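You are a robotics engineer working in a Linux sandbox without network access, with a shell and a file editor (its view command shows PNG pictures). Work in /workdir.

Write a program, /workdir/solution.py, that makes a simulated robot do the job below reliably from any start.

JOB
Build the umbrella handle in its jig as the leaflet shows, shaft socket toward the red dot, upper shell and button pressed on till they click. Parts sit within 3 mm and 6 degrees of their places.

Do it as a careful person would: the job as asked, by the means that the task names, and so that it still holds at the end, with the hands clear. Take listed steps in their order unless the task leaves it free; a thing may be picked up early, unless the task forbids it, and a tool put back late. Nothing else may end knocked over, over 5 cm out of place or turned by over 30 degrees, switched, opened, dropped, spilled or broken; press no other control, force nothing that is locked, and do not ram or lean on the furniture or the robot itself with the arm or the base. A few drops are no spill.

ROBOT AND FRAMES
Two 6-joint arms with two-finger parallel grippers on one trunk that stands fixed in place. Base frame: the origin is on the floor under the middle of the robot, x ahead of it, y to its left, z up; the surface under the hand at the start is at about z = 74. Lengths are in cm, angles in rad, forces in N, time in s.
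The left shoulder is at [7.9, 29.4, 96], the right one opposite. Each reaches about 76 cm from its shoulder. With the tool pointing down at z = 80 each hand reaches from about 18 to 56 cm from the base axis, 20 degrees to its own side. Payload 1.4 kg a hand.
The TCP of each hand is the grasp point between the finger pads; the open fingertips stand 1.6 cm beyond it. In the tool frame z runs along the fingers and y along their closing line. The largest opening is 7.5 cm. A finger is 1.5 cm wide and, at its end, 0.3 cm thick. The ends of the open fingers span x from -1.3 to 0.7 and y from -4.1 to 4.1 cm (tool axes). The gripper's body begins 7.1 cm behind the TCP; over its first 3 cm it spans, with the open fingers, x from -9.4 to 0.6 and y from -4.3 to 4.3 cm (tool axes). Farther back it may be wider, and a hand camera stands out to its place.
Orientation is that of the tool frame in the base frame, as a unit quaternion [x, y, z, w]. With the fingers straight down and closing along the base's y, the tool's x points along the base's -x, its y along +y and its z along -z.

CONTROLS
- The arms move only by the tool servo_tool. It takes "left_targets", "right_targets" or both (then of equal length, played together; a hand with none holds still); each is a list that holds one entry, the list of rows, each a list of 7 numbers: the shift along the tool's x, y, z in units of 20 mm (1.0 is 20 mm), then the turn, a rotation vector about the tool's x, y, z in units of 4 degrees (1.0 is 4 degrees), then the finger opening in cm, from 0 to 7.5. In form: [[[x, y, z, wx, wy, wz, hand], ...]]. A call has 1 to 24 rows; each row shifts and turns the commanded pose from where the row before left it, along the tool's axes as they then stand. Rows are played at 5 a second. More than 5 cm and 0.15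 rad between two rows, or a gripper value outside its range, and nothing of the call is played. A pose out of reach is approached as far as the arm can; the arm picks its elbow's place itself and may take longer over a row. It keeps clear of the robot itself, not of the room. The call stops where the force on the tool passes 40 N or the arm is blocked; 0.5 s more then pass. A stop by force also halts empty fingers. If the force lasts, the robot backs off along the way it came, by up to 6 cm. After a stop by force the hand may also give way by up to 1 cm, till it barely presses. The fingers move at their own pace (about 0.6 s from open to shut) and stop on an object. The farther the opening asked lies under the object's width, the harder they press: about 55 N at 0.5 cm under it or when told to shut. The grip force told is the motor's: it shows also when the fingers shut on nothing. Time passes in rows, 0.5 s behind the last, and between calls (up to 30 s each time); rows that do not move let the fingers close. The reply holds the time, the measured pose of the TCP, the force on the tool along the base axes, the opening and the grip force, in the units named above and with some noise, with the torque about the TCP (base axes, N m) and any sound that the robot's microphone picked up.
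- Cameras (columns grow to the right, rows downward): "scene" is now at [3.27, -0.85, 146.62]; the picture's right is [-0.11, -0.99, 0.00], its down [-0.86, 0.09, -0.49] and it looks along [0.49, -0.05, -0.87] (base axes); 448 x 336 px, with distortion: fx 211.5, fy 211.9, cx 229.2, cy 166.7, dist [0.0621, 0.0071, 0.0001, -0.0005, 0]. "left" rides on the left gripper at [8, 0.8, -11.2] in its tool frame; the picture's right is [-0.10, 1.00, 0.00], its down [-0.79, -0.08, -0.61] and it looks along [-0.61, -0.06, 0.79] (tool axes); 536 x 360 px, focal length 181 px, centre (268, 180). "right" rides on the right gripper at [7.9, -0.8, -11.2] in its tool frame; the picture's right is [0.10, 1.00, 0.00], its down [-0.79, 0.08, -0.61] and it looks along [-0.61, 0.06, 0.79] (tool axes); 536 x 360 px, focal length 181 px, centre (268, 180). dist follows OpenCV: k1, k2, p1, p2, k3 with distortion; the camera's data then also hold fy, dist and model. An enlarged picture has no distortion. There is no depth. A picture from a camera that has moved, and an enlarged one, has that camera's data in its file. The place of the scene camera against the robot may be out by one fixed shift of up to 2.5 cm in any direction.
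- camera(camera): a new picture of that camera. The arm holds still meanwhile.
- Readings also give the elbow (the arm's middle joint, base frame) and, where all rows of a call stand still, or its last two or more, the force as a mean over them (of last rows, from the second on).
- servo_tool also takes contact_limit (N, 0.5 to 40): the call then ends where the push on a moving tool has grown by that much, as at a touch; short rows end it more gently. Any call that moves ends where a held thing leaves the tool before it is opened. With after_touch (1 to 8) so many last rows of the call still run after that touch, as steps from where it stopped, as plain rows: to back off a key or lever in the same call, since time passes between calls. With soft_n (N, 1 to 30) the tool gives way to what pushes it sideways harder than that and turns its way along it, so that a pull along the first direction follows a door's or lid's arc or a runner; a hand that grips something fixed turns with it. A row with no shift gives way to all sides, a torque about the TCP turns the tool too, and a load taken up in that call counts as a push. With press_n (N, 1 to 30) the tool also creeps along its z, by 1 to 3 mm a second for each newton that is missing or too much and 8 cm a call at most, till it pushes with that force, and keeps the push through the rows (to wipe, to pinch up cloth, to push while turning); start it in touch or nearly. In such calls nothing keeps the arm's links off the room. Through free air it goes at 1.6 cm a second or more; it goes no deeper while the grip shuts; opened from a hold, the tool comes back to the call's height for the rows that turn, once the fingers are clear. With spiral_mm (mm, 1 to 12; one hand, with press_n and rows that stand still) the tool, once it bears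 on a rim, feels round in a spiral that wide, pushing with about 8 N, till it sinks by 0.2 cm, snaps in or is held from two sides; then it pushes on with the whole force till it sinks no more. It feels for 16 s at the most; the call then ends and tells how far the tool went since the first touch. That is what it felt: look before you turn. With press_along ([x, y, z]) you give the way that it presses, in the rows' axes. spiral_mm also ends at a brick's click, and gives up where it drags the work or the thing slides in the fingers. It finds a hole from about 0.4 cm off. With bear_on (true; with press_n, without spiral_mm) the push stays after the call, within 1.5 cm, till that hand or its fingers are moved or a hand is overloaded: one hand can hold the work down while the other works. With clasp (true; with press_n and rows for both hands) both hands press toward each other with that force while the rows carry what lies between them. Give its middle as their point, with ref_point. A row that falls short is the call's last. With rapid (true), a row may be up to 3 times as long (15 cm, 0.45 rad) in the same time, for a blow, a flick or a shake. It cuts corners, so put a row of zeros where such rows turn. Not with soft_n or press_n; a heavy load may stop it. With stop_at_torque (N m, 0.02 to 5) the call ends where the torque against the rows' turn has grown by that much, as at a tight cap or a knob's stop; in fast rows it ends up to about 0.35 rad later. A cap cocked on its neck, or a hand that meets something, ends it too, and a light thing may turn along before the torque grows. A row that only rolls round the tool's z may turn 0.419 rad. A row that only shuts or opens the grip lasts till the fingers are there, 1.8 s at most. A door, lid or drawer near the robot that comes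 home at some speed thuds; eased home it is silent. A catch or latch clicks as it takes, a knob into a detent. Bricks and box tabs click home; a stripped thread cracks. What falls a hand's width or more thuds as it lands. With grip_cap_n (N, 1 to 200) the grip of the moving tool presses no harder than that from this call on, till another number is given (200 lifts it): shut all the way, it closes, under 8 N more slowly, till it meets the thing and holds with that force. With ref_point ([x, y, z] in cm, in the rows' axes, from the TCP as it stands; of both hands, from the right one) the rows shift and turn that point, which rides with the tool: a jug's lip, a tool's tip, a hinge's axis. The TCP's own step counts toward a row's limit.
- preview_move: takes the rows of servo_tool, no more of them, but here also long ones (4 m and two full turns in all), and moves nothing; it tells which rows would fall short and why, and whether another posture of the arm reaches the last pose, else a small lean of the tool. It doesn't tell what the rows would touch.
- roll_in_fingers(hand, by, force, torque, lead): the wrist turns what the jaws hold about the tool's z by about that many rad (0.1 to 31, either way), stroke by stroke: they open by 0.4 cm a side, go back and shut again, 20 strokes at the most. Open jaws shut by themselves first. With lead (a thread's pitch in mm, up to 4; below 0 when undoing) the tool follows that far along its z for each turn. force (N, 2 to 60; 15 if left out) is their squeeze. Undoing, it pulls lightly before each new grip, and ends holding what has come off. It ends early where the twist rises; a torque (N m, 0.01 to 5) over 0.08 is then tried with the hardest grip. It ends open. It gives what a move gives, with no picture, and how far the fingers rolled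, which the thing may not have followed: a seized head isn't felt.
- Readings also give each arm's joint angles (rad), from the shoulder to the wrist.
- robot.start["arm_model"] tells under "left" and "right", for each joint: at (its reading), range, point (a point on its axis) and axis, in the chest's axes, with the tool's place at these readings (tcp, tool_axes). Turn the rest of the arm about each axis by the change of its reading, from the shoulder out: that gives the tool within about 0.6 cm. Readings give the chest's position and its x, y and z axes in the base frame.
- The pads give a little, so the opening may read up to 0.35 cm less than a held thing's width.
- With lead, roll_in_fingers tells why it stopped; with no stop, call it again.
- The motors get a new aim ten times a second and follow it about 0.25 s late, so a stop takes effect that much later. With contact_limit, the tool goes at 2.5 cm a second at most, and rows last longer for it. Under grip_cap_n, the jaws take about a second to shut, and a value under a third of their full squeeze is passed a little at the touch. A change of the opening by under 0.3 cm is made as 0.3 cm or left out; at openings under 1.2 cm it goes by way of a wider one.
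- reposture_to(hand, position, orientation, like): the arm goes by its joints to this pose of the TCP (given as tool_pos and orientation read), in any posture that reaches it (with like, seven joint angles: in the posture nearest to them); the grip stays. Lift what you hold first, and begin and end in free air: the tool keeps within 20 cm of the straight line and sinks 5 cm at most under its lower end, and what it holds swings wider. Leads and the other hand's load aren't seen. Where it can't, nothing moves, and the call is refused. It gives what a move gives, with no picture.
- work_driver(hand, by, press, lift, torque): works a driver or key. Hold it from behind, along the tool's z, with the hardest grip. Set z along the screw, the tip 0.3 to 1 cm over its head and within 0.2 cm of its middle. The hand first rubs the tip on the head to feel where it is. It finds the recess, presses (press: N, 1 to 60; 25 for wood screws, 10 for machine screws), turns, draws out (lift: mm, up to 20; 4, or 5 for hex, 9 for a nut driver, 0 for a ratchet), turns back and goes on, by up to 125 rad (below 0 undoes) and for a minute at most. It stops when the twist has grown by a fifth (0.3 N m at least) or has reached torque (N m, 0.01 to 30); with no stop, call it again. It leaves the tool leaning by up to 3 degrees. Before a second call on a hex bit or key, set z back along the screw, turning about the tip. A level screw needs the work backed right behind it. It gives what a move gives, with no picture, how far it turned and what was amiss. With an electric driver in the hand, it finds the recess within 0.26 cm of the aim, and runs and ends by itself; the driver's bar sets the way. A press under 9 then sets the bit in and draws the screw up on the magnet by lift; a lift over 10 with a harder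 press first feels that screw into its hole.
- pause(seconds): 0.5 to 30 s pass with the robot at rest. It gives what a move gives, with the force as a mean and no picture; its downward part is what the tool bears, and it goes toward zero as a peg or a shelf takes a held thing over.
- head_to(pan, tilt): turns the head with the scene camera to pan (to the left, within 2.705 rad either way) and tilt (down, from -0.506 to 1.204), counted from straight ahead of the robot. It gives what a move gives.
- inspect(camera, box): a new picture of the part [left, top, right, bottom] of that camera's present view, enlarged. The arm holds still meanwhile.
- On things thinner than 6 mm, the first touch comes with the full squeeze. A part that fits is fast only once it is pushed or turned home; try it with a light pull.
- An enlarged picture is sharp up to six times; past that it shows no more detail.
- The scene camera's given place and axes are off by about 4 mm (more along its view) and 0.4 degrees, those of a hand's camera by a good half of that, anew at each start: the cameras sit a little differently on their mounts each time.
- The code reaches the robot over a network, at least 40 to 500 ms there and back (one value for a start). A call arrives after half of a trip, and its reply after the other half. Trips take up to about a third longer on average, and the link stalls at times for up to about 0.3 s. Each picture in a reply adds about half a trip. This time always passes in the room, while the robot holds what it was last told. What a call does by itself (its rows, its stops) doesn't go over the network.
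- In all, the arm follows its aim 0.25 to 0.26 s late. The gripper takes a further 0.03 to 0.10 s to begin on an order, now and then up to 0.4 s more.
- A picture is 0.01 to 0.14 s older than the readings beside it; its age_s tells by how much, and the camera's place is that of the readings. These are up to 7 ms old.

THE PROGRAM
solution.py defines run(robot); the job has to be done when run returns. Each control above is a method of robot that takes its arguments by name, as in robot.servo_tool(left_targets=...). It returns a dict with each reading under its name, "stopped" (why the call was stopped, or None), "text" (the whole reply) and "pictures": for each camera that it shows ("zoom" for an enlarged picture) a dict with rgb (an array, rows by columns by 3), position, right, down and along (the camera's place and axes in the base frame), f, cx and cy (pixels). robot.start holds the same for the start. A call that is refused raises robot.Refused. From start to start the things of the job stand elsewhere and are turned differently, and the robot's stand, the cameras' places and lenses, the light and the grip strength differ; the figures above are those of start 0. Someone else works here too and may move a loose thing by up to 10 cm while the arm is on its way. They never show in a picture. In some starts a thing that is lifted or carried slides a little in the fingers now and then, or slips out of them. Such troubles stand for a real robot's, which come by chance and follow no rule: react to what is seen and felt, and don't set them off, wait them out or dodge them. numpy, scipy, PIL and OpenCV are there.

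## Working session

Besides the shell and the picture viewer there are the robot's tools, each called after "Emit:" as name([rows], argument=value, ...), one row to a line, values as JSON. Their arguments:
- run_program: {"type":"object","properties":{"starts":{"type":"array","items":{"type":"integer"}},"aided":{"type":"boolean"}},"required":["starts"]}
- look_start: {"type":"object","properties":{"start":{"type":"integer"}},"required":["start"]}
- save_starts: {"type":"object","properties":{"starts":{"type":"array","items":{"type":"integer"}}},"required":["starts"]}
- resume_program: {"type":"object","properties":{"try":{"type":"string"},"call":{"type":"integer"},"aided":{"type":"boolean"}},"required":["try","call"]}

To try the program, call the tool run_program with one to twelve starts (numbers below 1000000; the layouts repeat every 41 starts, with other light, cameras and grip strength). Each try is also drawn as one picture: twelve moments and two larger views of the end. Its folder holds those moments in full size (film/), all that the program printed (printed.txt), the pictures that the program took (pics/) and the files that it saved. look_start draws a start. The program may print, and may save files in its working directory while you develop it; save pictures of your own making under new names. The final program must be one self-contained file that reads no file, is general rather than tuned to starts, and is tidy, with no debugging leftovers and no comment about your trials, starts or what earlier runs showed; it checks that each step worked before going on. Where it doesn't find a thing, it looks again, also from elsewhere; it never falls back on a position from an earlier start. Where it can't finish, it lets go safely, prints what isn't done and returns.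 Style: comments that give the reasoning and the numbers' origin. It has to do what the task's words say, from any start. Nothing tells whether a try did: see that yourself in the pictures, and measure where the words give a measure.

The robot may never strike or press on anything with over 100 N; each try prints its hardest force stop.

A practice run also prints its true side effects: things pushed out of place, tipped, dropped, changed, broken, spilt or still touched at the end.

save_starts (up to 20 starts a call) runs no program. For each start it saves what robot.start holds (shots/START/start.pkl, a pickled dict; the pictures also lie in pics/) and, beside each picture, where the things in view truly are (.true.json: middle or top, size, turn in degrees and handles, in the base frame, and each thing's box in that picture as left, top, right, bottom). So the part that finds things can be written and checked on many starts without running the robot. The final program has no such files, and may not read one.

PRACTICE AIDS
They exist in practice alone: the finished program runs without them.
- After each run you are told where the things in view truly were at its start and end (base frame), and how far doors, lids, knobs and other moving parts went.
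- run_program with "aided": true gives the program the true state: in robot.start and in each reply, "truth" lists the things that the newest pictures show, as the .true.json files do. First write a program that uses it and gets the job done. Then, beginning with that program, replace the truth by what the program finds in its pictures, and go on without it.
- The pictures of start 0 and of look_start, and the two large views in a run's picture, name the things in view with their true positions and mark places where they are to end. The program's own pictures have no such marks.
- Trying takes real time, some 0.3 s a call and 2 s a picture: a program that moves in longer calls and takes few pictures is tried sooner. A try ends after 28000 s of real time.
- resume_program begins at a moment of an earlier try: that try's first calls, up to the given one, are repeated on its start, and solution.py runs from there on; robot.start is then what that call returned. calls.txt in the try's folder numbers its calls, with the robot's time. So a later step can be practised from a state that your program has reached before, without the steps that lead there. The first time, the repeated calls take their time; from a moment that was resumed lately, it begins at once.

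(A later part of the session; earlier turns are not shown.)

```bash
                raise Trouble(f'the {name} is not where it was')
            arm.move(goal(back), pace=0.5)
        for _ in range(5):
            room.look(arm.camera, thing)
            miss = (goal() - arm.pose)[:3, 3]
            if np.all(np.abs(miss) < (0.13, 0.13, 0.08)):
                break
            arm.glide(shift(*0.8 * miss) @ arm.aim)
        arm.grip(max(hold.width - 1.0, 0), grip_cap_n=GRIP_FORCE)
        if not -0.4 < arm.gap - hold.width < (0.2 if hold.grip else 0.9):
            room.let_slide(thing, 0.4, 0.2)
            raise Trouble(f'the fingers did not close on the {name}')
        thing.hand_over(arm)
        arm.held, arm.hold = thing, hold
        # The jaws have drawn it to their middle and may have turned it.
        thing.local = shift(y=-apply(thing.local, hold.centre)[1]) @ thing.local
        thing.loosen(np.repeat((0.05, 0.03) if hold.grip else (0.15, 0.15), 3))
        arm.rise(1.5)
        self.check_hold(arm)

    def let_go(self, arm):
        """Opens the fingers as wide as there is room for, and lifts the hand off."""
        openings = np.minimum(arm.gap + 0.1 + np.array([RELEASE_SPARE, 0.8, 1.1, PICK_SPARE]), arm.OPEN)
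        gaps = self.room.clearance(arm, np.tile(arm.joints, (4, 1)), openings, mind_other=False)
        arm.grip(openings[np.flatnonzero(gaps >= min(gaps[0], 0.15))[-1]])
        if arm.held:
            arm.held.hand_over(self.room.table)
        arm.held = None
        arm.rise(3.0)

    def set_down(self, step, arm, onward):
        """Puts the held part on bare table, where one of the onward holds can take it."""
        room, thing = self.room, arm.held

        def goal(height):
            hand = inverse(thing.local)
            return raised(spot, height) @ least_lean(step.part, hand, arm.hold.width)[0] @ hand

        cost, spot = self.planner.best_stop(step, arm.hold, inverse(thing.local), onward)
        if np.isinf(cost):
            raise Trouble(f'no place to set the {step.part.name} down')
        room.travel(arm, goal(1.8))
        thing.loosen(np.repeat((0.1, 0.1), 3))
        room.look(arm.camera, thing)
        arm.move(goal(0.8), pace=0.5)
        bottom = goal(-0.3)
        self.lower(arm, lambda: bottom, 0.6)
        spot[:2, 3] = thing.pose[:2, 3]
        self.let_go(arm)
        room.lay_down(thing, spot, 0.3)
        thing.seen = room.look(arm.camera, thing, 0.65)

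    def draw_near(self, thing, arm, hand, way):
        """Drags a part over the table with the shut fingertips on its top."""
        room, on_part = self.room, inverse(thing.pose) @ hand
        room.park(room.other(arm))
        room.travel(arm, raised(hand, 3.0))
        arm.grip(3.0)
        room.let_slide(thing, 0.2, 0.05)
        thing.seen = room.look(arm.camera, thing, 0.65)
        if not thing.seen:
            raise Trouble(f'the {thing.part.name} is not where it was')
        arm.grip(0, grip_cap_n=GRIP_FORCE)
        arm.move(raised(thing.pose @ on_part, 1.0), pace=0.5)
        if self.lower(arm, lambda: raised(thing.pose @ on_part, -0.9), 0.9, lambda: room.look(arm.camera, thing)):
            start = arm.pose
            # The arm sags less as it draws in, so the aim sinks to keep up the push.
            arm.glide(shift(*way[:2], -0.4) @ arm.aim, pace=0.3)
            room.lay_down(thing, shift(*(arm.pose - start)[:2, 3]) @ thing.pose, 0.8)
        self.free_hand(arm)
        arm.grip(4.0)
        thing.seen = room.look(arm.camera, thing, 0.65)

    @staticmethod
    def free_hand(arm):
        """Takes off whatever push the hand exerts, and lifts it clear."""
        lag = (arm.reading - arm.aim)[:3, 3]
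        if np.linalg.norm(lag) > 0.8:
            arm.glide(shift(*lag) @ arm.aim, pace=0.5)
        arm.rise(2.5)

    # ---- Putting in

    def seating(self, step, arm):
        """The part's turn and the height to let go at that suit how it sits in the fingers."""
        thing, hold = arm.held, arm.hold
        options = list(itertools.product(repeats_of(step.part), (0, 0.1, 0.2, 0.3)))
        hands = np.array([self.room.seat_of(step) @ shift(z=hold.grip.lift + more) @ repeat @ inverse(thing.local)
                          for repeat, more in options])
        costs = self.planner.rate(arm, hands, hold.width + RELEASE_SPARE, [thing])
        # A second choice should not turn the hand round over the shell.
        costs += [10 * more for _, more in options] + 0.2 * np.linalg.norm(hands[:, :3, 0] - arm.pose[:3, 0], axis=1)
        if np.isinf(costs.min()):
            raise Trouble(f'the {step.part.name} sits too badly in the fingers')
        repeat, more = options[costs.argmin()]
        return repeat, hold.grip.lift + more

    def place(self, step, arm):
        room, thing = self.room, arm.held

        def goal(height):
            return shift(*aside) @ room.seat_of(step) @ shift(z=height) @ repeat @ inverse(thing.local)

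        aside = error = np.zeros(3)
        for _ in range(3):
            # If the part has slid on the way, the hand has to stand otherwise.
            repeat, lift = self.seating(step, arm)
            if np.linalg.norm(between(arm.pose, goal(step.entry + 1.6)) * np.repeat((1, 10), 3)) < 1.5:
                break
            room.travel(arm, goal(step.entry + 1.6))
            self.check_hold(arm)
        room.look(arm.camera, self.things[JIG])
        sight = unit((thing.pose - arm.camera.pose)[:3, 3])
        axes = turn(z=np.arctan2(sight[1], sight[0]))[:3, :2]
        for peck in [PECKS[0]] * step.one_rim + PECKS:
            aside = error + axes @ peck
            if step.base is not JIG:
                room.let_slide(self.things[LOWER], 0.05, 0.01)
            self.watch(arm, step)
            arm.move(goal(step.entry + 0.7), pace=0.4)
            left = self.lower(arm, lambda: goal(lift), step.entry - lift, lambda: self.watch(arm, step))
            # Where there is but one rim, the height of the touch tells the error along the line of sight.
            surprise = np.clip(lift + left - step.entry, -0.35, 0.35) * step.one_rim
            if left and abs(surprise) > 0.07:
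                error = error + sight * surprise / sight[2]
            elif left and self.sweep(arm, axes):
                left = self.lower(arm, lambda: goal(lift), np.inf)
            self.watch(arm, step)
            if not left and np.linalg.norm((goal(lift) - arm.pose)[:2, 3]) < 0.5:
                return
            arm.rise(max(0, step.entry + 1.2 - (arm.pose - goal(0))[2, 3]))
            self.check_hold(arm)
        raise Trouble(f'the {step.part.name} does not go in')

    def lower(self, arm, goal, entry, watch=None):
        """Lowers the hand onto goal() in short steps; returns how far over it it is held up, or 0.

        From entry cm over the goal on, the part may touch what it has to pass.
        """
        lags, waits = [], 0
        for _ in range(30):
            if watch and (arm.pose - goal())[2, 3] > entry - 0.2:
                watch()
            miss, twist = (goal() - arm.pose)[:3, 3], rot_vector(arm.pose[:3, :3].T @ goal()[:3, :3])
            above, lag = -miss[2] - entry, (arm.reading - arm.aim)[:3, 3]
            if miss[2] > -0.08:
                return 0.0
            # In free air the hand trails its aim by up to 4 mm; each one more is a push of 0.5 N.
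            if above > 0.4 or not lags:
                lags.append(np.clip(lag[2], 0, 0.4))
            elif lag[2] > np.median(lags) + (0.6 if above > -0.35 else 0.9):
                break
            aside = 0.6 * miss[:2]
            # Against a wall the aim would run away, and the part would bind.
            aside[(np.abs(lag[:2]) > 0.5) & (aside * lag[:2] < 0)] = 0
            waiting = 0 < above < 0.45 and np.linalg.norm(miss[:2]) > 0.08 and waits < 4
            waits += waiting
            down = 0.0 if waiting else min(0.22 if above > -0.35 else 0.3, 0.05 - miss[2])
            arm.glide(shift(*aside, -down) @ arm.aim @ turn(*0.4 * twist * (above > 0)), rest=2)
        return -miss[2] * (miss[2] < -0.25)

    @staticmethod
    def sweep(arm, axes):
        """Rubs the part lightly over the rim that it rests on; true if it sinks in.

        The aim swings by up to 7 mm, of which the soft arm passes on about half.
        """
        height, middle = arm.reading[2, 3], raised(arm.aim, 0.35)
        for size in (0.45, 0.7):
            angles = np.arange(1, 19) * 2 * np.pi / 9
            asides = size * np.c_[np.sin(angles), 0.6 * np.sin(1.5 * angles)] @ axes.T
            arm.play([shift(*aside) @ middle for aside in asides] + [middle] * 2)
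            if arm.reading[2, 3] < height - 0.2:
                return True
        return False

    @staticmethod
    def press(arm, force, snaps):
        """Pushes down, by about 2 N more each time, till a new snap is heard or up to force; then eases off."""
        start = arm.aim
        for _ in range(20):
            if arm.snaps > snaps or arm.glide(raised(arm.aim, -0.6), pace=0.3)[arm.side + '_mean force'][2] > force:
                break
        arm.glide(start, pace=0.6)
        return arm.snaps > snaps

    def push_home(self, step):
        """Presses on a part that lies loosely in its place with the shut fingers; true if it clicks."""
        room, thing = self.room, self.things[step.part]
        corners = step.part.corners
        top = corners[corners[:, 2] > step.part.high[2] - 0.1].mean(0)
        hands = np.array([Grip(top[0], 0, top[2], 0).hand(yaw, pitch)
                          for yaw in np.radians(np.arange(0, 360, 15)) for pitch in PITCHES])
        # The more upright the fingers, the less they slide.
        costs = np.array([self.planner.rate(arm, thing.pose @ hands, 0, [thing]) + 8 * hands[:, 2, 2]
                          for arm in self.arms])
        if np.isinf(costs.min()):
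            raise Trouble(f'no way to press on the {step.part.name}')
        arm, hand = self.arms[costs.min(1).argmin()], hands[costs.min(0).argmin()]
        room.park(room.other(arm))
        room.travel(arm, raised(thing.pose @ hand, 2.5))
        room.look(arm.camera, self.things[JIG])
        arm.grip(0, grip_cap_n=GRIP_FORCE)
        arm.move(raised(thing.pose @ hand, 0.9), pace=0.4)
        snaps = arm.snaps
        self.lower(arm, lambda: raised(thing.pose @ hand, -0.8), 0.8, lambda: room.look(arm.camera, self.things[JIG]))
        # A part that only has to slide in gets a light push.
        clicked = self.press(arm, PRESS_FORCE if step.clicks else 5, snaps)
        self.free_hand(arm)
        arm.grip(4.0)
        return clicked if step.clicks else self.check_seat(step, arm)

    # ---- The steps

    def advance(self, step):
        """Does the next thing that brings the part toward its seat; true once it is there."""
        thing = self.things[step.part]
        if not thing.seen:
            self.search(step.part)
            if self.misfit(step) < 4:
                return self.settle(step, None)
        if step.part in REVERSIBLE and thing.pose[:3, 2] @ (-0.7, 0, 1) < 0:
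            # Its upper side is then the one that a hand reaches more easily.
            thing.turn_over(shift(*step.part.middle) @ turn(x=np.pi) @ shift(*-step.part.middle))
        hold, onward = self.planner.plan(step)
        drag = (hold is None or hold.cost > 7) and tilt_of(thing.pose) < 0.1 and self.planner.drag(thing)
        if drag and np.linalg.norm(drag[1][:2, 3] - drag[0].chain.foot) > 55:
            self.draw_near(thing, *drag)
            return False
        if hold is None:
            raise Trouble(f'no way to take the {step.part.name} to its place')
        arm = hold.arm
        self.pick(thing, hold)
        if onward:
            self.set_down(step, arm, onward)
            return False
        snaps = arm.snaps
        self.place(step, arm)
        clicked = step.clicks and self.press(arm, PRESS_FORCE, snaps)
        if clicked:
            self.done.add(step)
        self.let_go(arm)
        return self.settle(step, arm)

    def settle(self, step, arm):
        """Checks a part that lies in or near its seat, and pushes it home if that is all it lacks."""
        sits = self.check_seat(step, arm)
        if step in self.done or (sits and not step.clicks):
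            return True
        return self.things[step.part].seen and self.misfit(step) < 2.2 and self.push_home(step)

    def recover(self, step):
        """After a mishap: gets the hands clear, and sets down what one of them still holds."""
        for arm in self.arms:
            thing = arm.held
            if thing and arm.gap < arm.hold.width - 0.6:
                thing.hand_over(self.room.table)
                arm.held, thing.seen = None, False
            elif not thing and arm.gap > arm.opening + 0.3:
                self.let_go(arm)
            if arm.pose[2, 3] < self.room.level + 8:
                self.free_hand(arm)
            if arm.held:
                self.set_down(step, arm, self.planner.best_few(self.planner.seating_holds(step)))

    def install(self, step):
        troubled = False
        for _ in range(ATTEMPTS):
            try:
                if troubled:
                    self.recover(step)
                troubled = False
                if step in self.done or self.advance(step):
                    self.done.add(step)
                    return
            except Trouble as trouble:
                print(f'{step.part.name}: {trouble}')
                troubled = True
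        raise Lost(f'the {step.part.name} would not go into its place')

    def build(self):
        self.survey()
        for step in STEPS:
            if step.part is UPPER:
                self.review(STEPS[:STEPS.index(step)])
            self.install(step)

    def review(self, steps):
        """Looks over the parts before the upper shell hides them, and puts back any that has shifted."""
        arm = self.room.go_and_see(self.arms, self.things[LOWER].pose[:3, 3], 19, (70, 85), [])
        for step in steps:
            # The catch hides the spring, but sits at its height only on top of it.
            if step.part is not SPRING and not self.check_seat(step, arm):
                self.done.remove(step)
                self.install(step)
                arm = None

    def finish(self):
        """Leaves the hands empty and clear."""
        for arm in self.arms:
            if arm.held:
                self.recover(next(step for step in STEPS if step.part is arm.held.part))
        for arm in self.arms:
            self.room.park(arm)


def run(robot):
    job = Job(robot)
    for stage in (job.build, job.finish):
        try:
            stage()
        except (Trouble, Lost, robot.Refused) as trouble:
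            print(f'Giving up: {trouble}')
    missing = [step.part.name for step in STEPS if step not in job.done]
    print('Not in place: ' + ', '.join(missing) if missing else 'The handle is built.')
E
python - <<'E'
def sub(f,a,b):
    s=open(f).read(); assert s.count(a)==1,(f,a,s.count(a)); open(f,'w').write(s.replace(a,b))
sub('/workdir/src/60_arms.py','''class Trouble(Exception):
    """A step did not go as planned."""
''','''class Trouble(Exception):
    """A step did not go as planned, and is worth another try."""


class Lost(Exception):
    """The job cannot go on."""
''')
sub('/workdir/dev/hooks.py',"    _log('   watch', r, 'rel',","    _log('   watch rel',")
sub('/workdir/dev/hooks.py',"'sweep', 'press', 'seating', 'check_hold')","'sweep', 'press', 'seating', 'check_hold', 'misfit', 'free_hand', 'lower', 'advance', 'settle')")
sub('/workdir/dev/hooks.py',"_sweep = Job.sweep\n","""_misfit = Job.misfit
def _mf(self, step):
    r = _misfit(self, step); T = inverse(self.room.seat_of(step)) @ self.things[step.part].pose
    _log('   misfit', step.part.name, round(r, 2), T[:3, 3], np.degrees(rot_vector(T[:3, :3])).round(1)); return r
Job.misfit = _mf
_lower = Job.lower
def _lw(self, *a, **k):
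    r = _lower(self, *a, **k); _log('<< lower', round(r, 2)); return r
Job.lower = _lw
_sweep = Job.sweep
""")
sub('/workdir/dev/hooks.py',"'calibrate travel find take_overview'","'calibrate travel find find_on_jig take_overview'")
E
./mk.sh; cd dev; cat > p5.py <<'E'
from p1 import *
for s in map(int,sys.argv[1:]):
    job=world(s); room=job.room
    room.free=np.full(TableView.GRID.shape[:2],9.); room.inland=np.minimum(TableView.GRID[...,0]-20,9); out=[]
    th=job.things[JIG]; lf=job.things[LEAFLET].pose; room.lay_down(th,lf@shift(-1,-10,1),0.1)
    for st in STEPS:
        th=job.things[st.part]
        if st.part in (LOWER,UPPER) or th.seen:
            t0=time.time(); hold,onward=job.planner.plan(st)
            d=(hold is None or hold.cost>7) and job.planner.drag(th)
            if hold is None or onward or d or hold.cost>3: out.append(f"{st.part.name}: {hold and round(hold.cost,1)} {hold and hold.arm.side} {'relay' if onward else ''} {d and (d[2].round(1),round(np.degrees(np.arccos(-d[1][2,2]))))} t{time.time()-t0:.0f}")
        th.seen=True; th.restart(job.things[st.base],st.seat,np.zeros(6))
    print(s,'; '.join(out))
E
(python p5.py 5 9 17 22 25 > /tmp/o1 & python p5.py 28 32 34 37 39 > /tmp/o2; wait; cat /tmp/o1 /tmp/o2)
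```

```text
2209 lines
5 lower shell: 0.0 left relay False t3; lock block: 2.6 left relay False t6; upper shell: 0.2 right relay False t2
9 shaft socket: 0.6 right relay False t1; upper shell: 5.1 right relay False t6
17 strap eye: 0.0 left relay False t2; lock block: None None  (array([-6.5,  2.6,  0. ]), 50) t4; catch: 2.8 left relay False t7; upper shell: 0.0 left relay False t2
22 lower shell: 1.1 left relay False t12; strap eye: 0.0 left relay False t2; catch: 4.5 left  False t0; upper shell: 4.4 right relay False t6
25 button: 4.8 left relay False t3
28 lower shell: 0.0 left relay False t2; shaft socket: 0.0 right relay False t3; strap eye: 3.2 right relay False t3; catch: 3.7 right relay False t1
32 lower shell: 0.0 left relay False t1; shaft socket: 4.3 left relay False t2; upper shell: 5.1 right relay False t5
34 lower shell: 0.0 left relay False t1; shaft socket: 0.0 right relay False t4; strap eye: 4.2 right relay False t3; catch: 0.5 right relay False t1; upper shell: 0.1 right relay False t1
37 shaft socket: None None  (array([-6.7, -2.1,  0. ]), 65) t2; strap eye: 0.0 right relay False t1; upper shell: 0.2 right relay False t1
39 lower shell: 0.0 left relay False t1; catch: 0.0 left relay False t2; upper shell: None None  (array([-6.7, -2. ,  0. ]), 56) t6
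```

```bash
cd /workdir; ls; wc -l src/*.py; cat mk.sh build.sh; cat dev/hooks.py
```

```text
bak
build.sh
dev
lg.sh
log.txt
mk.sh
mont.py
ov
pics
runs
shots
solution.py
src
start0
tmp
     8 src/00_header.py
    69 src/10_geometry.py
   150 src/20_shapes.py
   113 src/30_parts.py
    78 src/35_steps.py
   353 src/40_vision.py
    91 src/50_belief.py
   249 src/60_arms.py
   403 src/70_room.py
   214 src/75_plans.py
   470 src/80_job.py
  2198 total
#!/bin/sh
# dev build: solution.py = program + hooks + optional extra
cd /workdir; ./build.sh && cat dev/sol.py dev/hooks.py $1 > solution.py && python -c "import solution"
#!/bin/sh
cd /workdir; python - <<'P'
import glob
s='\n'.join(open(f).read().rstrip('\n')+'\n\n' for f in sorted(glob.glob('src/*.py'))).rstrip('\n')+'\n'
compile(s,'solution','exec'); open('dev/sol.py','w').write(s); print(len(s.splitlines()),'lines')
P

# ======================= DEBUG HOOKS (development only) =======================
import sys as _sys, time as _time, traceback as _tb, pickle as _pk, os as _os
np.set_printoptions(precision=3, suppress=True, linewidth=220)
_LOG = open('log.txt', 'w')
_S = dict(n=0, calls=0, clock=0.0, truth={}, reply=None, img=0)
_os.makedirs('ov', exist_ok=True)
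def _log(*a):
    print(f"[{_S['calls']:4d} {_S['clock']:7.1f}]", *a, file=_LOG); _LOG.flush()
class _Proxy:
    def __init__(s, r): s._r = r; s.start = r.start; s.Refused = r.Refused
    def __getattr__(s, name):
        f = getattr(s._r, name)
        def g(**k):
            rep = f(**k); _S['calls'] += 1; _S['reply'] = rep
            _S['clock'] = rep.get('clock', _S['clock'])
            if rep.get('truth'):
                tr = rep['truth']
                _S['truth'].update(tr if isinstance(tr, dict) else {t['name']: t for t in tr})
            if name != 'inspect':
                opt = {a: b for a, b in k.items() if 'targets' not in a}
                side = 'left' if 'left_targets' in k else 'right'
                extra = [l for l in rep['text'].splitlines() if any(w in l.lower() for w in ('sound', 'click', 'thud', 'stop', 'short', 'slid', 'left the', 'heard', 'crack'))]
                if opt or rep['stopped'] or extra or _S.get('verbose'):
                    _log('   ', name, side, opt, 'STOP' if rep['stopped'] else '', rep['stopped'] or '', extra, 'pos', rep.get(side + '_tool_pos'), 'F', rep.get(side + '_mean force', rep.get(side + '_ft_force')), 'gap', rep.get(side + '_finger_gap'), rep.get(side + '_gripper_force'))
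            return rep
        return g
def _bgr(pic, g=180): return np.ascontiguousarray(np.clip(pic.colours * np.array([1.05, 1, .82]) * g, 0, 255).astype(np.uint8)[:, :, ::-1])
def _crop(pic, shape, T, T0, others=(), size=360, txt='', pad=1.35):
    c = pic.project(apply(T, shape.middle)); r = pad * shape.radius * pic.f / T[2, 3] + 6; s = size / (2 * r)
    A = np.array([[s, 0, size / 2 - s * c[0]], [0, s, size / 2 - s * c[1]]]); im = cv2.warpAffine(_bgr(pic), A, (size, size), flags=cv2.INTER_CUBIC)
    e = Edges(pic, shape, T, others)
    for (u, v), o in zip(e.pixels * s + A[:, 2], e.outline): cv2.circle(im, (int(round(u)), int(round(v))), 1 if size > 500 else 0, (0, 255, 0) if o else (255, 0, 255), -1)
    for i, t in enumerate(txt.split('\n')): cv2.putText(im, t, (2, 12 + 14 * i), 0, 0.42, (0, 255, 255), 1)
    return im
def _truth(part):
    for n, t in _S['truth'].items():
        if part.name in n: return t
def _terr(thing):
    t = _truth(thing.part)
    if not t: return ''
    c = apply(thing.pose, thing.part.corners); m = (c.min(0) + c.max(0)) / 2
    return f"est-true {m - t['centre']}"
_search_near = search_near
def search_near(picture, part, expected, covariance, others=()):
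    fit = _search_near(picture, part, expected, covariance, others); _S['fit'] = (fit, expected, covariance, others); return fit
_observe = Room.observe
def _obs(self, camera, picture, thing, *a, **k):
    _S['fit'] = None
    good = _observe(self, camera, picture, thing, *a, **k)
    if _S['fit'] is None:
        _log('observe', camera.name, thing.part.name, 'no picture'); return good
    fit, exp, cov, others = _S['fit']; off = between(exp, fit.pose); _S['img'] += 1
    m = off @ np.linalg.solve(cov, off)
    _log(f"#{_S['img']:03d} {camera.name:5s} {thing.part.name:12s} {'ok ' if good else 'BAD'} sup {fit.support:.2f} col {fit.colour:.2f} share {fit.share:.2f} chi {m:5.1f} d {fit.pose[2,3]:.0f} off {off[:3]} {np.degrees(off[3:]).round(1)}", _terr(thing) if _S.get('terr') else '')
    name = f"ov/{_S['img']:03d}"
    cv2.imwrite(name + '.jpg', _crop(picture, thing.part, fit.pose, exp, others, txt=f"#{_S['img']} {camera.name} {thing.part.name} {'ok' if good else 'BAD'}\nsup {fit.support:.2f} col {fit.colour:.2f} chi {m:.0f}"), [1, 92])
    names = {id(v): k for k, v in globals().items() if isinstance(v, Shape)}; names.update({id(v): k for k, v in FINGERS.items()})
    _pk.dump(dict(col=np.float16(picture.colours), f=picture.f, c=picture.centre, part=names[id(thing.part)], exp=exp, cov=cov, fit=fit.pose, cam=camera.pose, camname=camera.name, good=good,
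                  others=[(names[id(s)], w) for s, w in others], truth=dict(_S['truth'])), open(name + '.pkl', 'wb'))
    return good
Room.observe = _obs
_watch = Job.watch
def _wt(self, arm, step):
    r = _watch(self, arm, step); T = inverse(self.room.seat_of(step)) @ self.things[step.part].pose
    _log('   watch rel', T[:3, 3], np.degrees(rot_vector(T[:3, :3])).round(1)); return r
Job.watch = _wt
def _wrap(cls, name, show=lambda *a, **k: ''):
    f = getattr(cls, name, None)
    if f is None: return
    def g(*a, **k):
        _log('>>', name, show(*a, **k)); t0 = _time.process_time()
        try: r = f(*a, **k)
        except Trouble as e:
            _log('<< TROUBLE in', name, e); raise
        if isinstance(r, (bool, np.bool_)): _log('<<', name, r)
        return r
    setattr(cls, name, g)
def _desc(*a, **k):
    out = []
    for x in a[1:]:
        if isinstance(x, Step): out.append(x.part.name)
        elif isinstance(x, Part): out.append(x.name)
        elif isinstance(x, Thing): out.append(x.part.name)
        elif isinstance(x, Arm): out.append(x.side)
        elif isinstance(x, Camera): out.append(x.name)
        elif isinstance(x, Hold): out.append(f'{x.arm.side} w{x.width} {"grip" if x.grip else "LOOSE"} pitch {np.degrees(np.arctan2(-x.hand[2,0],-x.hand[2,2])):.0f} cost {x.cost:.1f}')
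        elif isinstance(x, np.ndarray) and x.shape == (4, 4): out.append(str(x[:3, 3].round(1)))
    return ' '.join(out)
for _c, _ns in ((Room, 'calibrate travel find find_on_jig take_overview'), (Planner, 'plan'), (Job, ' '.join(n for n in vars(Job) if not n.startswith('_') and not n.startswith('rate') and n not in ('seat_of', 'steer', 'watch', 'sweep', 'press', 'seating', 'check_hold', 'misfit', 'free_hand', 'lower', 'advance', 'settle') and callable(getattr(Job, n))))):
    for _n in _ns.split(): _wrap(_c, _n, _desc)
_misfit = Job.misfit
def _mf(self, step):
    r = _misfit(self, step); T = inverse(self.room.seat_of(step)) @ self.things[step.part].pose
    _log('   misfit', step.part.name, round(r, 2), T[:3, 3], np.degrees(rot_vector(T[:3, :3])).round(1)); return r
Job.misfit = _mf
_lower = Job.lower
def _lw(self, *a, **k):
    r = _lower(self, *a, **k); _log('<< lower', round(r, 2)); return r
Job.lower = _lw
_sweep = Job.sweep
def _sw(arm, sight):
    z = arm.reading[2, 3]; r = _sweep(arm, sight); _log('   sweep', r, round(arm.reading[2, 3] - z, 2)); return r
Job.sweep = staticmethod(_sw)
_glide = Arm.glide
def _gl(self, aim, *a, **k):
    r = _glide(self, aim, *a, **k); rep = _S['reply']
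    d = (self.reading - self.aim)[:3, 3]; job = _S.get('job'); rel = ''
    if self.held and job:
        st = [s for s in STEPS if s.part is self.held.part][0]; T = inverse(job.room.seat_of(st)) @ self.held.pose
        if np.linalg.norm(T[:3, 3]) < 6: rel = f'rel {T[:3,3]} {np.degrees(rot_vector(T[:3,:3])).round(1)}'
    _log(' gl', self.side[0], self.pose[:3, 3].round(2), 'r-a', d.round(2), 'dq', np.int32((self.joints - self.chain.solve(self.aim[None], self.joints)[0][0]) * 1e3), 'F', rep.get(self.side + '_mean force'), 'gap', self.gap, rel)
    return r
Arm.glide = _gl
_init = Job.__init__
def _ini(self, *a): _init(self, *a); _S['job'] = self
Job.__init__ = _ini
def _named():
    d = {k: v for k, v in globals().items() if isinstance(v, (Shape, type)) and not k.startswith('_') and k != 'Rotation'}
    d.update({f'F{k}': v for k, v in FINGERS.items()}); d.update({f'S{i}': v for i, v in enumerate(STEPS)})
    d.update({f'G{i}_{j}': g for i, v in enumerate(STEPS) for j, g in enumerate(v.grips)})
    d['robot'] = _S['proxy']; return d
def _checkpoint(job, tag):
    ids = {id(v): k for k, v in _named().items()}
    class P(_pk.Pickler):
        def persistent_id(s, o): return ids.get(id(o))
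    if job.room.overview is not None: job.room.overview.cache = {}
    with open(f"ck_{tag}_{_S['calls']}.pkl", 'wb') as f: P(f).dump((job, _S['calls'], _S['img']))
    _log('CHECKPOINT', tag, _S['calls'])
def _restore(path):
    d = _named()
    class U(_pk.Unpickler):
        def persistent_load(s, k): return d[k]
    job, _S['calls'], _S['img'] = U(open(path, 'rb')).load(); _S['job'] = job; return job
_install = Job.install
def _inst(self, step):
    _checkpoint(self, STEPS.index(step)); return _install(self, step)
Job.install = _inst
_run = run
def run(robot):
    t0 = _time.time()
    _S['proxy'] = _Proxy(robot)
    try: globals().get('_custom', _run)(_S['proxy'])
    except Exception as e:
        _log(_tb.format_exc()); print('EXC', repr(e)[:200])
    print('calls', _S['calls'], 'clock', round(_S['clock']), 'real', round(_time.time() - t0), 'cpu', round(_time.process_time()))
```

```bash
cd /workdir; cat src/80_job.py
```

```text
# ----------------------------------------------------------------------------
# The job
# ----------------------------------------------------------------------------

GRIP_FORCE = 40
# Push fits go home under 6 to 30 N; the robot stops a move at 40.
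PRESS_FORCE = 32
# Where to aim when a part has come to rest on a rim: along and across the
# camera's line of sight, which is the less certain way, about the play apart.
PECKS = [(0, 0), (0.1, 0), (-0.1, 0), (0.2, 0), (-0.2, 0), (0, 0.1), (0, -0.1)]
# A part sits if it is this near to its seat: cm sideways, cm up, rad. The job allows
# 0.3 cm and 6 degrees; a part that is caught on a rib is 0.7 cm up or leans by over 10.
SITS = np.array([0.25, 0.3, np.radians(5)])
ATTEMPTS = 10


class Job:
    def __init__(self, robot):
        self.robot, self.room = robot, Room(robot)
        self.arms, self.things = self.room.arms, self.room.things
        self.planner = Planner(self.room)
        self.done = set()

    # ---- Finding the things

    def survey(self):
        room = self.room
        for arm in self.arms:
            room.calibrate(arm)
        for arm in self.arms:
            room.park(arm)
        room.take_overview()
        if not (room.find(room.scene, room.overview, JIG) and room.find_red_dot()):
            raise Trouble('the jig and its red dot are not in sight')
        room.find_leaflet()
        for part in (LOWER, UPPER, BUTTON, EYE, BLOCK, CATCH, SOCKET, SPRING):
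            room.find(room.scene, room.overview, part)
        room.chart()
        # Three views of the jig tell the errors of an arm's joints, and the head's.
        for arm in self.arms:
            used = []
            for distance, elevations in ((30, (60, 75)), (25, (55, 70)), (23, (45, 60))):
                if room.go_and_see([arm], self.things[JIG].pose[:3, 3], distance, elevations, used):
                    room.look(arm.camera, self.things[JIG])
        room.chart()

    def scan(self, part, place, used, reach=10):
        """Searches round a place with a hand's camera."""
        room = self.room
        target = np.r_[place[:2], room.level]
        arm = room.go_and_see(self.arms, target, 24, (45, 60, 75, 88), used)
        if arm is None:
            return False
        picture = room.snap(arm.camera, target + np.c_[circle(0, 0, reach, 8), np.zeros(8)], 1)
        if room.find(arm.camera, picture, part, fallen=True):
            return True
        jig = self.things[JIG]
        if np.linalg.norm(jig.pose[:3, 3] - target) < reach + 2 and room.look(arm.camera, jig):
            return room.find_on_jig(arm.camera, room.snap(arm.camera, apply(jig.pose, JIG.corners), 0.5), part)
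        return False

    def search(self, part):
        """Looks where the part last was, then with the head, then all over the table with the hands."""
        room, thing, used = self.room, self.things[part], []
        last = thing.pose[:3, 3] if thing.parent else self.things[JIG].pose[:3, 3]
        if self.scan(part, last, used):
            return
        for arm in self.arms:
            room.park(arm)
        room.take_overview()
        if room.find(room.scene, room.overview, part, fallen=True):
            return
        grid = TableView.GRID[40::65, ::65].reshape(-1, 2)
        grid = grid[TableView.lookup(room.inland, grid) > -4]
        grid = grid[np.argsort(np.linalg.norm(grid - last[:2], axis=1))]
        for place in (last, self.things[JIG].pose[:3, 3], self.things[JIG].pose[:3, 3], *grid):
            if self.scan(part, place, used):
                return
        raise Lost(f'the {part.name} is nowhere in sight')

    # ---- Checking

    def check_hold(self, arm, picture=None):
        """Measures how the part sits in the fingers; it may have slid since the last look."""
        room, thing = self.room, arm.held
        if arm.gap < arm.hold.width - 0.6:
            raise Trouble(f'the {thing.part.name} has left the fingers')
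        for doubt, least in ((0.01 if picture else 0.03, 0.68), (0.15, 0.68), (0.3, 0.6)):
            thing.loosen(np.repeat((doubt, 0.7 * doubt), 3))
            if room.observe(arm.camera, picture, thing, least) if picture else room.look(arm.camera, thing, least):
                return
        raise Trouble(f'the {thing.part.name} does not show in the fingers')

    def watch(self, arm, step):
        """Measures what the step's part goes onto, and the part itself if it is held; returns the picture."""
        room = self.room
        points = np.vstack([apply(self.things[part].pose, part.corners) for part in (step.part, LOWER)])
        picture = room.snap(arm.camera, points, 0.4)
        # The upper shell hides the lower one, and the jig round it tells as much.
        for part in (JIG, step.base) if step.part is UPPER else (step.base,):
            room.observe(arm.camera, picture, self.things[part], 0.5)
        if arm.held:
            self.check_hold(arm, picture)
        return picture

    def misfit(self, step):
        """How far the part is off its seat, in shares of what is allowed."""
        part, off = step.part, inverse(self.room.seat_of(step)) @ self.things[step.part].pose
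        miss = apply(off, part.middle) - part.middle
        angle = tilt_of(off)
        if part.turns:
            angle = np.linalg.norm(rot_vector((off @ repeats_of(part))[:, :3, :3]), axis=1).min()
        return np.max(np.array([np.linalg.norm(miss[:2]), abs(miss[2]), angle]) / SITS)

    def check_seat(self, step, arm):
        """Whether a part that should be in its seat is: seen from where the hand is, then from two more sides."""
        room, thing, used = self.room, self.things[step.part], []
        seat = step.seat @ min(repeats_of(step.part), key=lambda repeat: np.linalg.norm(
            (room.seat_of(step) @ repeat - thing.pose)[:3, :3]))
        found = False
        for view in range(3):
            if view or arm is None:
                arm = room.go_and_see(self.arms, room.seat_of(step)[:3, 3], 19, (55, 70, 85), used) or arm
            if arm is None:
                break
            room.look(arm.camera, self.things[JIG])
            picture = self.watch(arm, step)
            for spread in ((0.08, 0.08, 0.15, 0.04, 0.04, 0.04), (0.25, 0.25, 0.45, 0.2, 0.2, 0.2)):
                if found:
                    thing.loosen(np.multiply(spread, 0.4))
                else:
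                    thing.restart(self.things[step.base], seat, spread)
                if room.observe(arm.camera, picture, thing, 0.68):
                    found = True
                    break
            if found and self.misfit(step) < 1:
                return True
        thing.seen = found
        return False

    # ---- Taking and letting go

    def pick(self, thing, hold):
        room, arm, name = self.room, hold.arm, thing.part.name

        def goal(back=0.0):
            return thing.pose @ shift(*back * hold.back) @ hold.hand

        room.park(room.other(arm))
        room.travel(arm, goal(4.0))
        arm.grip(hold.width + PICK_SPARE)
        room.let_slide(thing, 0.2, 0.05)
        for back in (2.0, 0.2):
            thing.seen = room.look(arm.camera, thing, 0.65)
            if not thing.seen:
                raise Trouble(f'the {name} is not where it was')
            arm.move(goal(back), pace=0.5)
        for _ in range(5):
            room.look(arm.camera, thing)
            miss = (goal() - arm.pose)[:3, 3]
            if np.all(np.abs(miss) < (0.13, 0.13, 0.08)):
                break
            arm.glide(shift(*0.8 * miss) @ arm.aim)
        arm.grip(max(hold.width - 1.0, 0), grip_cap_n=GRIP_FORCE)
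        if not -0.4 < arm.gap - hold.width < (0.2 if hold.grip else 0.9):
            room.let_slide(thing, 0.4, 0.2)
            raise Trouble(f'the fingers did not close on the {name}')
        thing.hand_over(arm)
        arm.held, arm.hold = thing, hold
        # The jaws have drawn it to their middle and may have turned it.
        thing.local = shift(y=-apply(thing.local, hold.centre)[1]) @ thing.local
        thing.loosen(np.repeat((0.05, 0.03) if hold.grip else (0.15, 0.15), 3))
        arm.rise(1.5)
        self.check_hold(arm)

    def let_go(self, arm):
        """Opens the fingers as wide as there is room for, and lifts the hand off."""
        openings = np.minimum(arm.gap + 0.1 + np.array([RELEASE_SPARE, 0.8, 1.1, PICK_SPARE]), arm.OPEN)
        gaps = self.room.clearance(arm, np.tile(arm.joints, (4, 1)), openings, mind_other=False)
        arm.grip(openings[np.flatnonzero(gaps >= min(gaps[0], 0.15))[-1]])
        if arm.held:
            arm.held.hand_over(self.room.table)
        arm.held = None
        arm.rise(3.0)

    def set_down(self, step, arm, onward):
        """Puts the held part on bare table, where one of the onward holds can take it."""
        room, thing = self.room, arm.held

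        def goal(height):
            hand = inverse(thing.local)
            return raised(spot, height) @ least_lean(step.part, hand, arm.hold.width)[0] @ hand

        cost, spot = self.planner.best_stop(step, arm.hold, inverse(thing.local), onward)
        if np.isinf(cost):
            raise Trouble(f'no place to set the {step.part.name} down')
        room.travel(arm, goal(1.8))
        thing.loosen(np.repeat((0.1, 0.1), 3))
        room.look(arm.camera, thing)
        arm.move(goal(0.8), pace=0.5)
        bottom = goal(-0.3)
        self.lower(arm, lambda: bottom, 0.6)
        spot[:2, 3] = thing.pose[:2, 3]
        self.let_go(arm)
        room.lay_down(thing, spot, 0.3)
        thing.seen = room.look(arm.camera, thing, 0.65)

    def draw_near(self, thing, arm, hand, way):
        """Drags a part over the table with the shut fingertips on its top."""
        room, on_part = self.room, inverse(thing.pose) @ hand
        room.park(room.other(arm))
        room.travel(arm, raised(hand, 3.0))
        arm.grip(3.0)
        room.let_slide(thing, 0.2, 0.05)
        thing.seen = room.look(arm.camera, thing, 0.65)
        if not thing.seen:
            raise Trouble(f'the {thing.part.name} is not where it was')
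        arm.grip(0, grip_cap_n=GRIP_FORCE)
        arm.move(raised(thing.pose @ on_part, 1.0), pace=0.5)
        if self.lower(arm, lambda: raised(thing.pose @ on_part, -0.9), 0.9, lambda: room.look(arm.camera, thing)):
            start = arm.pose
            # The arm sags less as it draws in, so the aim sinks to keep up the push.
            arm.glide(shift(*way[:2], -0.4) @ arm.aim, pace=0.3)
            room.lay_down(thing, shift(*(arm.pose - start)[:2, 3]) @ thing.pose, 0.8)
        self.free_hand(arm)
        arm.grip(4.0)
        thing.seen = room.look(arm.camera, thing, 0.65)

    @staticmethod
    def free_hand(arm):
        """Takes off whatever push the hand exerts, and lifts it clear."""
        lag = (arm.reading - arm.aim)[:3, 3]
        if np.linalg.norm(lag) > 0.8:
            arm.glide(shift(*lag) @ arm.aim, pace=0.5)
        arm.rise(2.5)

    # ---- Putting in

    def seating(self, step, arm):
        """The part's turn and the height to let go at that suit how it sits in the fingers."""
        thing, hold = arm.held, arm.hold
        options = list(itertools.product(repeats_of(step.part), (0, 0.1, 0.2, 0.3)))
        hands = np.array([self.room.seat_of(step) @ shift(z=hold.grip.lift + more) @ repeat @ inverse(thing.local)
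                          for repeat, more in options])
        costs = self.planner.rate(arm, hands, hold.width + RELEASE_SPARE, [thing])
        # A second choice should not turn the hand round over the shell.
        costs += [10 * more for _, more in options] + 0.2 * np.linalg.norm(hands[:, :3, 0] - arm.pose[:3, 0], axis=1)
        if np.isinf(costs.min()):
            raise Trouble(f'the {step.part.name} sits too badly in the fingers')
        repeat, more = options[costs.argmin()]
        return repeat, hold.grip.lift + more

    def place(self, step, arm):
        room, thing = self.room, arm.held

        def goal(height):
            return shift(*aside) @ room.seat_of(step) @ shift(z=height) @ repeat @ inverse(thing.local)

        aside = error = np.zeros(3)
        for _ in range(3):
            # If the part has slid on the way, the hand has to stand otherwise.
            repeat, lift = self.seating(step, arm)
            if np.linalg.norm(between(arm.pose, goal(step.entry + 1.6)) * np.repeat((1, 10), 3)) < 1.5:
                break
            room.travel(arm, goal(step.entry + 1.6))
            self.check_hold(arm)
        room.look(arm.camera, self.things[JIG])
        sight = unit((thing.pose - arm.camera.pose)[:3, 3])
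        axes = turn(z=np.arctan2(sight[1], sight[0]))[:3, :2]
        for peck in [PECKS[0]] * step.one_rim + PECKS:
            aside = error + axes @ peck
            if step.base is not JIG:
                room.let_slide(self.things[LOWER], 0.05, 0.01)
            self.watch(arm, step)
            arm.move(goal(step.entry + 0.7), pace=0.4)
            left = self.lower(arm, lambda: goal(lift), step.entry - lift, lambda: self.watch(arm, step))
            # Where there is but one rim, the height of the touch tells the error along the line of sight.
            surprise = np.clip(lift + left - step.entry, -0.35, 0.35) * step.one_rim
            if left and abs(surprise) > 0.07:
                error = error + sight * surprise / sight[2]
            elif left and self.sweep(arm, axes):
                left = self.lower(arm, lambda: goal(lift), np.inf)
            self.watch(arm, step)
            if not left and np.linalg.norm((goal(lift) - arm.pose)[:2, 3]) < 0.5:
                return
            arm.rise(max(0, step.entry + 1.2 - (arm.pose - goal(0))[2, 3]))
            self.check_hold(arm)
        raise Trouble(f'the {step.part.name} does not go in')

    def lower(self, arm, goal, entry, watch=None):
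        """Lowers the hand onto goal() in short steps; returns how far over it it is held up, or 0.

        From entry cm over the goal on, the part may touch what it has to pass.
        """
        lags, waits = [], 0
        for _ in range(30):
            if watch and (arm.pose - goal())[2, 3] > entry - 0.2:
                watch()
            miss, twist = (goal() - arm.pose)[:3, 3], rot_vector(arm.pose[:3, :3].T @ goal()[:3, :3])
            above, lag = -miss[2] - entry, (arm.reading - arm.aim)[:3, 3]
            if miss[2] > -0.08:
                return 0.0
            # In free air the hand trails its aim by up to 4 mm; each one more is a push of 0.5 N.
            if above > 0.4 or not lags:
                lags.append(np.clip(lag[2], 0, 0.4))
            elif lag[2] > np.median(lags) + (0.6 if above > -0.35 else 0.9):
                break
            aside = 0.6 * miss[:2]
            # Against a wall the aim would run away, and the part would bind.
            aside[(np.abs(lag[:2]) > 0.5) & (aside * lag[:2] < 0)] = 0
            waiting = 0 < above < 0.45 and np.linalg.norm(miss[:2]) > 0.08 and waits < 4
            waits += waiting
            down = 0.0 if waiting else min(0.22 if above > -0.35 else 0.3, 0.05 - miss[2])
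            arm.glide(shift(*aside, -down) @ arm.aim @ turn(*0.4 * twist * (above > 0)), rest=2)
        return -miss[2] * (miss[2] < -0.25)

    @staticmethod
    def sweep(arm, axes):
        """Rubs the part lightly over the rim that it rests on; true if it sinks in.

        The aim swings by up to 7 mm, of which the soft arm passes on about half.
        """
        height, middle = arm.reading[2, 3], raised(arm.aim, 0.35)
        for size in (0.45, 0.7):
            angles = np.arange(1, 19) * 2 * np.pi / 9
            asides = size * np.c_[np.sin(angles), 0.6 * np.sin(1.5 * angles)] @ axes.T
            arm.play([shift(*aside) @ middle for aside in asides] + [middle] * 2)
            if arm.reading[2, 3] < height - 0.2:
                return True
        return False

    @staticmethod
    def press(arm, force, snaps):
        """Pushes down, by about 2 N more each time, till a new snap is heard or up to force; then eases off."""
        start = arm.aim
        for _ in range(20):
            if arm.snaps > snaps or arm.glide(raised(arm.aim, -0.6), pace=0.3)[arm.side + '_mean force'][2] > force:
                break
        arm.glide(start, pace=0.6)
        return arm.snaps > snaps

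    def push_home(self, step):
        """Presses on a part that lies loosely in its place with the shut fingers; true if it clicks."""
        room, thing = self.room, self.things[step.part]
        corners = step.part.corners
        top = corners[corners[:, 2] > step.part.high[2] - 0.1].mean(0)
        hands = np.array([Grip(top[0], 0, top[2], 0).hand(yaw, pitch)
                          for yaw in np.radians(np.arange(0, 360, 15)) for pitch in PITCHES])
        # The more upright the fingers, the less they slide.
        costs = np.array([self.planner.rate(arm, thing.pose @ hands, 0, [thing]) + 8 * hands[:, 2, 2]
                          for arm in self.arms])
        if np.isinf(costs.min()):
            raise Trouble(f'no way to press on the {step.part.name}')
        arm, hand = self.arms[costs.min(1).argmin()], hands[costs.min(0).argmin()]
        room.park(room.other(arm))
        room.travel(arm, raised(thing.pose @ hand, 2.5))
        room.look(arm.camera, self.things[JIG])
        arm.grip(0, grip_cap_n=GRIP_FORCE)
        arm.move(raised(thing.pose @ hand, 0.9), pace=0.4)
        snaps = arm.snaps
        self.lower(arm, lambda: raised(thing.pose @ hand, -0.8), 0.8, lambda: room.look(arm.camera, self.things[JIG]))
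        # A part that only has to slide in gets a light push.
        clicked = self.press(arm, PRESS_FORCE if step.clicks else 5, snaps)
        self.free_hand(arm)
        arm.grip(4.0)
        return clicked if step.clicks else self.check_seat(step, arm)

    # ---- The steps

    def advance(self, step):
        """Does the next thing that brings the part toward its seat; true once it is there."""
        thing = self.things[step.part]
        if not thing.seen:
            self.search(step.part)
            if self.misfit(step) < 4:
                return self.settle(step, None)
        if step.part in REVERSIBLE and thing.pose[:3, 2] @ (-0.7, 0, 1) < 0:
            # Its upper side is then the one that a hand reaches more easily.
            thing.turn_over(shift(*step.part.middle) @ turn(x=np.pi) @ shift(*-step.part.middle))
        hold, onward = self.planner.plan(step)
        drag = (hold is None or hold.cost > 7) and tilt_of(thing.pose) < 0.1 and self.planner.drag(thing)
        if drag and np.linalg.norm(drag[1][:2, 3] - drag[0].chain.foot) > 55:
            self.draw_near(thing, *drag)
            return False
        if hold is None:
            raise Trouble(f'no way to take the {step.part.name} to its place')
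        arm = hold.arm
        self.pick(thing, hold)
        if onward:
            self.set_down(step, arm, onward)
            return False
        snaps = arm.snaps
        self.place(step, arm)
        clicked = step.clicks and self.press(arm, PRESS_FORCE, snaps)
        if clicked:
            self.done.add(step)
        self.let_go(arm)
        return self.settle(step, arm)

    def settle(self, step, arm):
        """Checks a part that lies in or near its seat, and pushes it home if that is all it lacks."""
        sits = self.check_seat(step, arm)
        if step in self.done or (sits and not step.clicks):
            return True
        return self.things[step.part].seen and self.misfit(step) < 2.2 and self.push_home(step)

    def recover(self, step):
        """After a mishap: gets the hands clear, and sets down what one of them still holds."""
        for arm in self.arms:
            thing = arm.held
            if thing and arm.gap < arm.hold.width - 0.6:
                thing.hand_over(self.room.table)
                arm.held, thing.seen = None, False
            elif not thing and arm.gap > arm.opening + 0.3:
                self.let_go(arm)
            if arm.pose[2, 3] < self.room.level + 8:
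                self.free_hand(arm)
            if arm.held:
                self.set_down(step, arm, self.planner.best_few(self.planner.seating_holds(step)))

    def install(self, step):
        troubled = False
        for _ in range(ATTEMPTS):
            try:
                if troubled:
                    self.recover(step)
                troubled = False
                if step in self.done or self.advance(step):
                    self.done.add(step)
                    return
            except Trouble as trouble:
                print(f'{step.part.name}: {trouble}')
                troubled = True
        raise Lost(f'the {step.part.name} would not go into its place')

    def build(self):
        self.survey()
        for step in STEPS:
            if step.part is UPPER:
                self.review(STEPS[:STEPS.index(step)])
            self.install(step)

    def review(self, steps):
        """Looks over the parts before the upper shell hides them, and puts back any that has shifted."""
        arm = self.room.go_and_see(self.arms, self.things[LOWER].pose[:3, 3], 19, (70, 85), [])
        for step in steps:
            # The catch hides the spring, but sits at its height only on top of it.
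            if step.part is not SPRING and not self.check_seat(step, arm):
                self.done.remove(step)
                self.install(step)
                arm = None

    def finish(self):
        """Leaves the hands empty and clear."""
        for arm in self.arms:
            if arm.held:
                self.recover(next(step for step in STEPS if step.part is arm.held.part))
        for arm in self.arms:
            self.room.park(arm)


def run(robot):
    job = Job(robot)
    for stage in (job.build, job.finish):
        try:
            stage()
        except (Trouble, Lost, robot.Refused) as trouble:
            print(f'Giving up: {trouble}')
    missing = [step.part.name for step in STEPS if step not in job.done]
    print('Not in place: ' + ', '.join(missing) if missing else 'The handle is built.')
```

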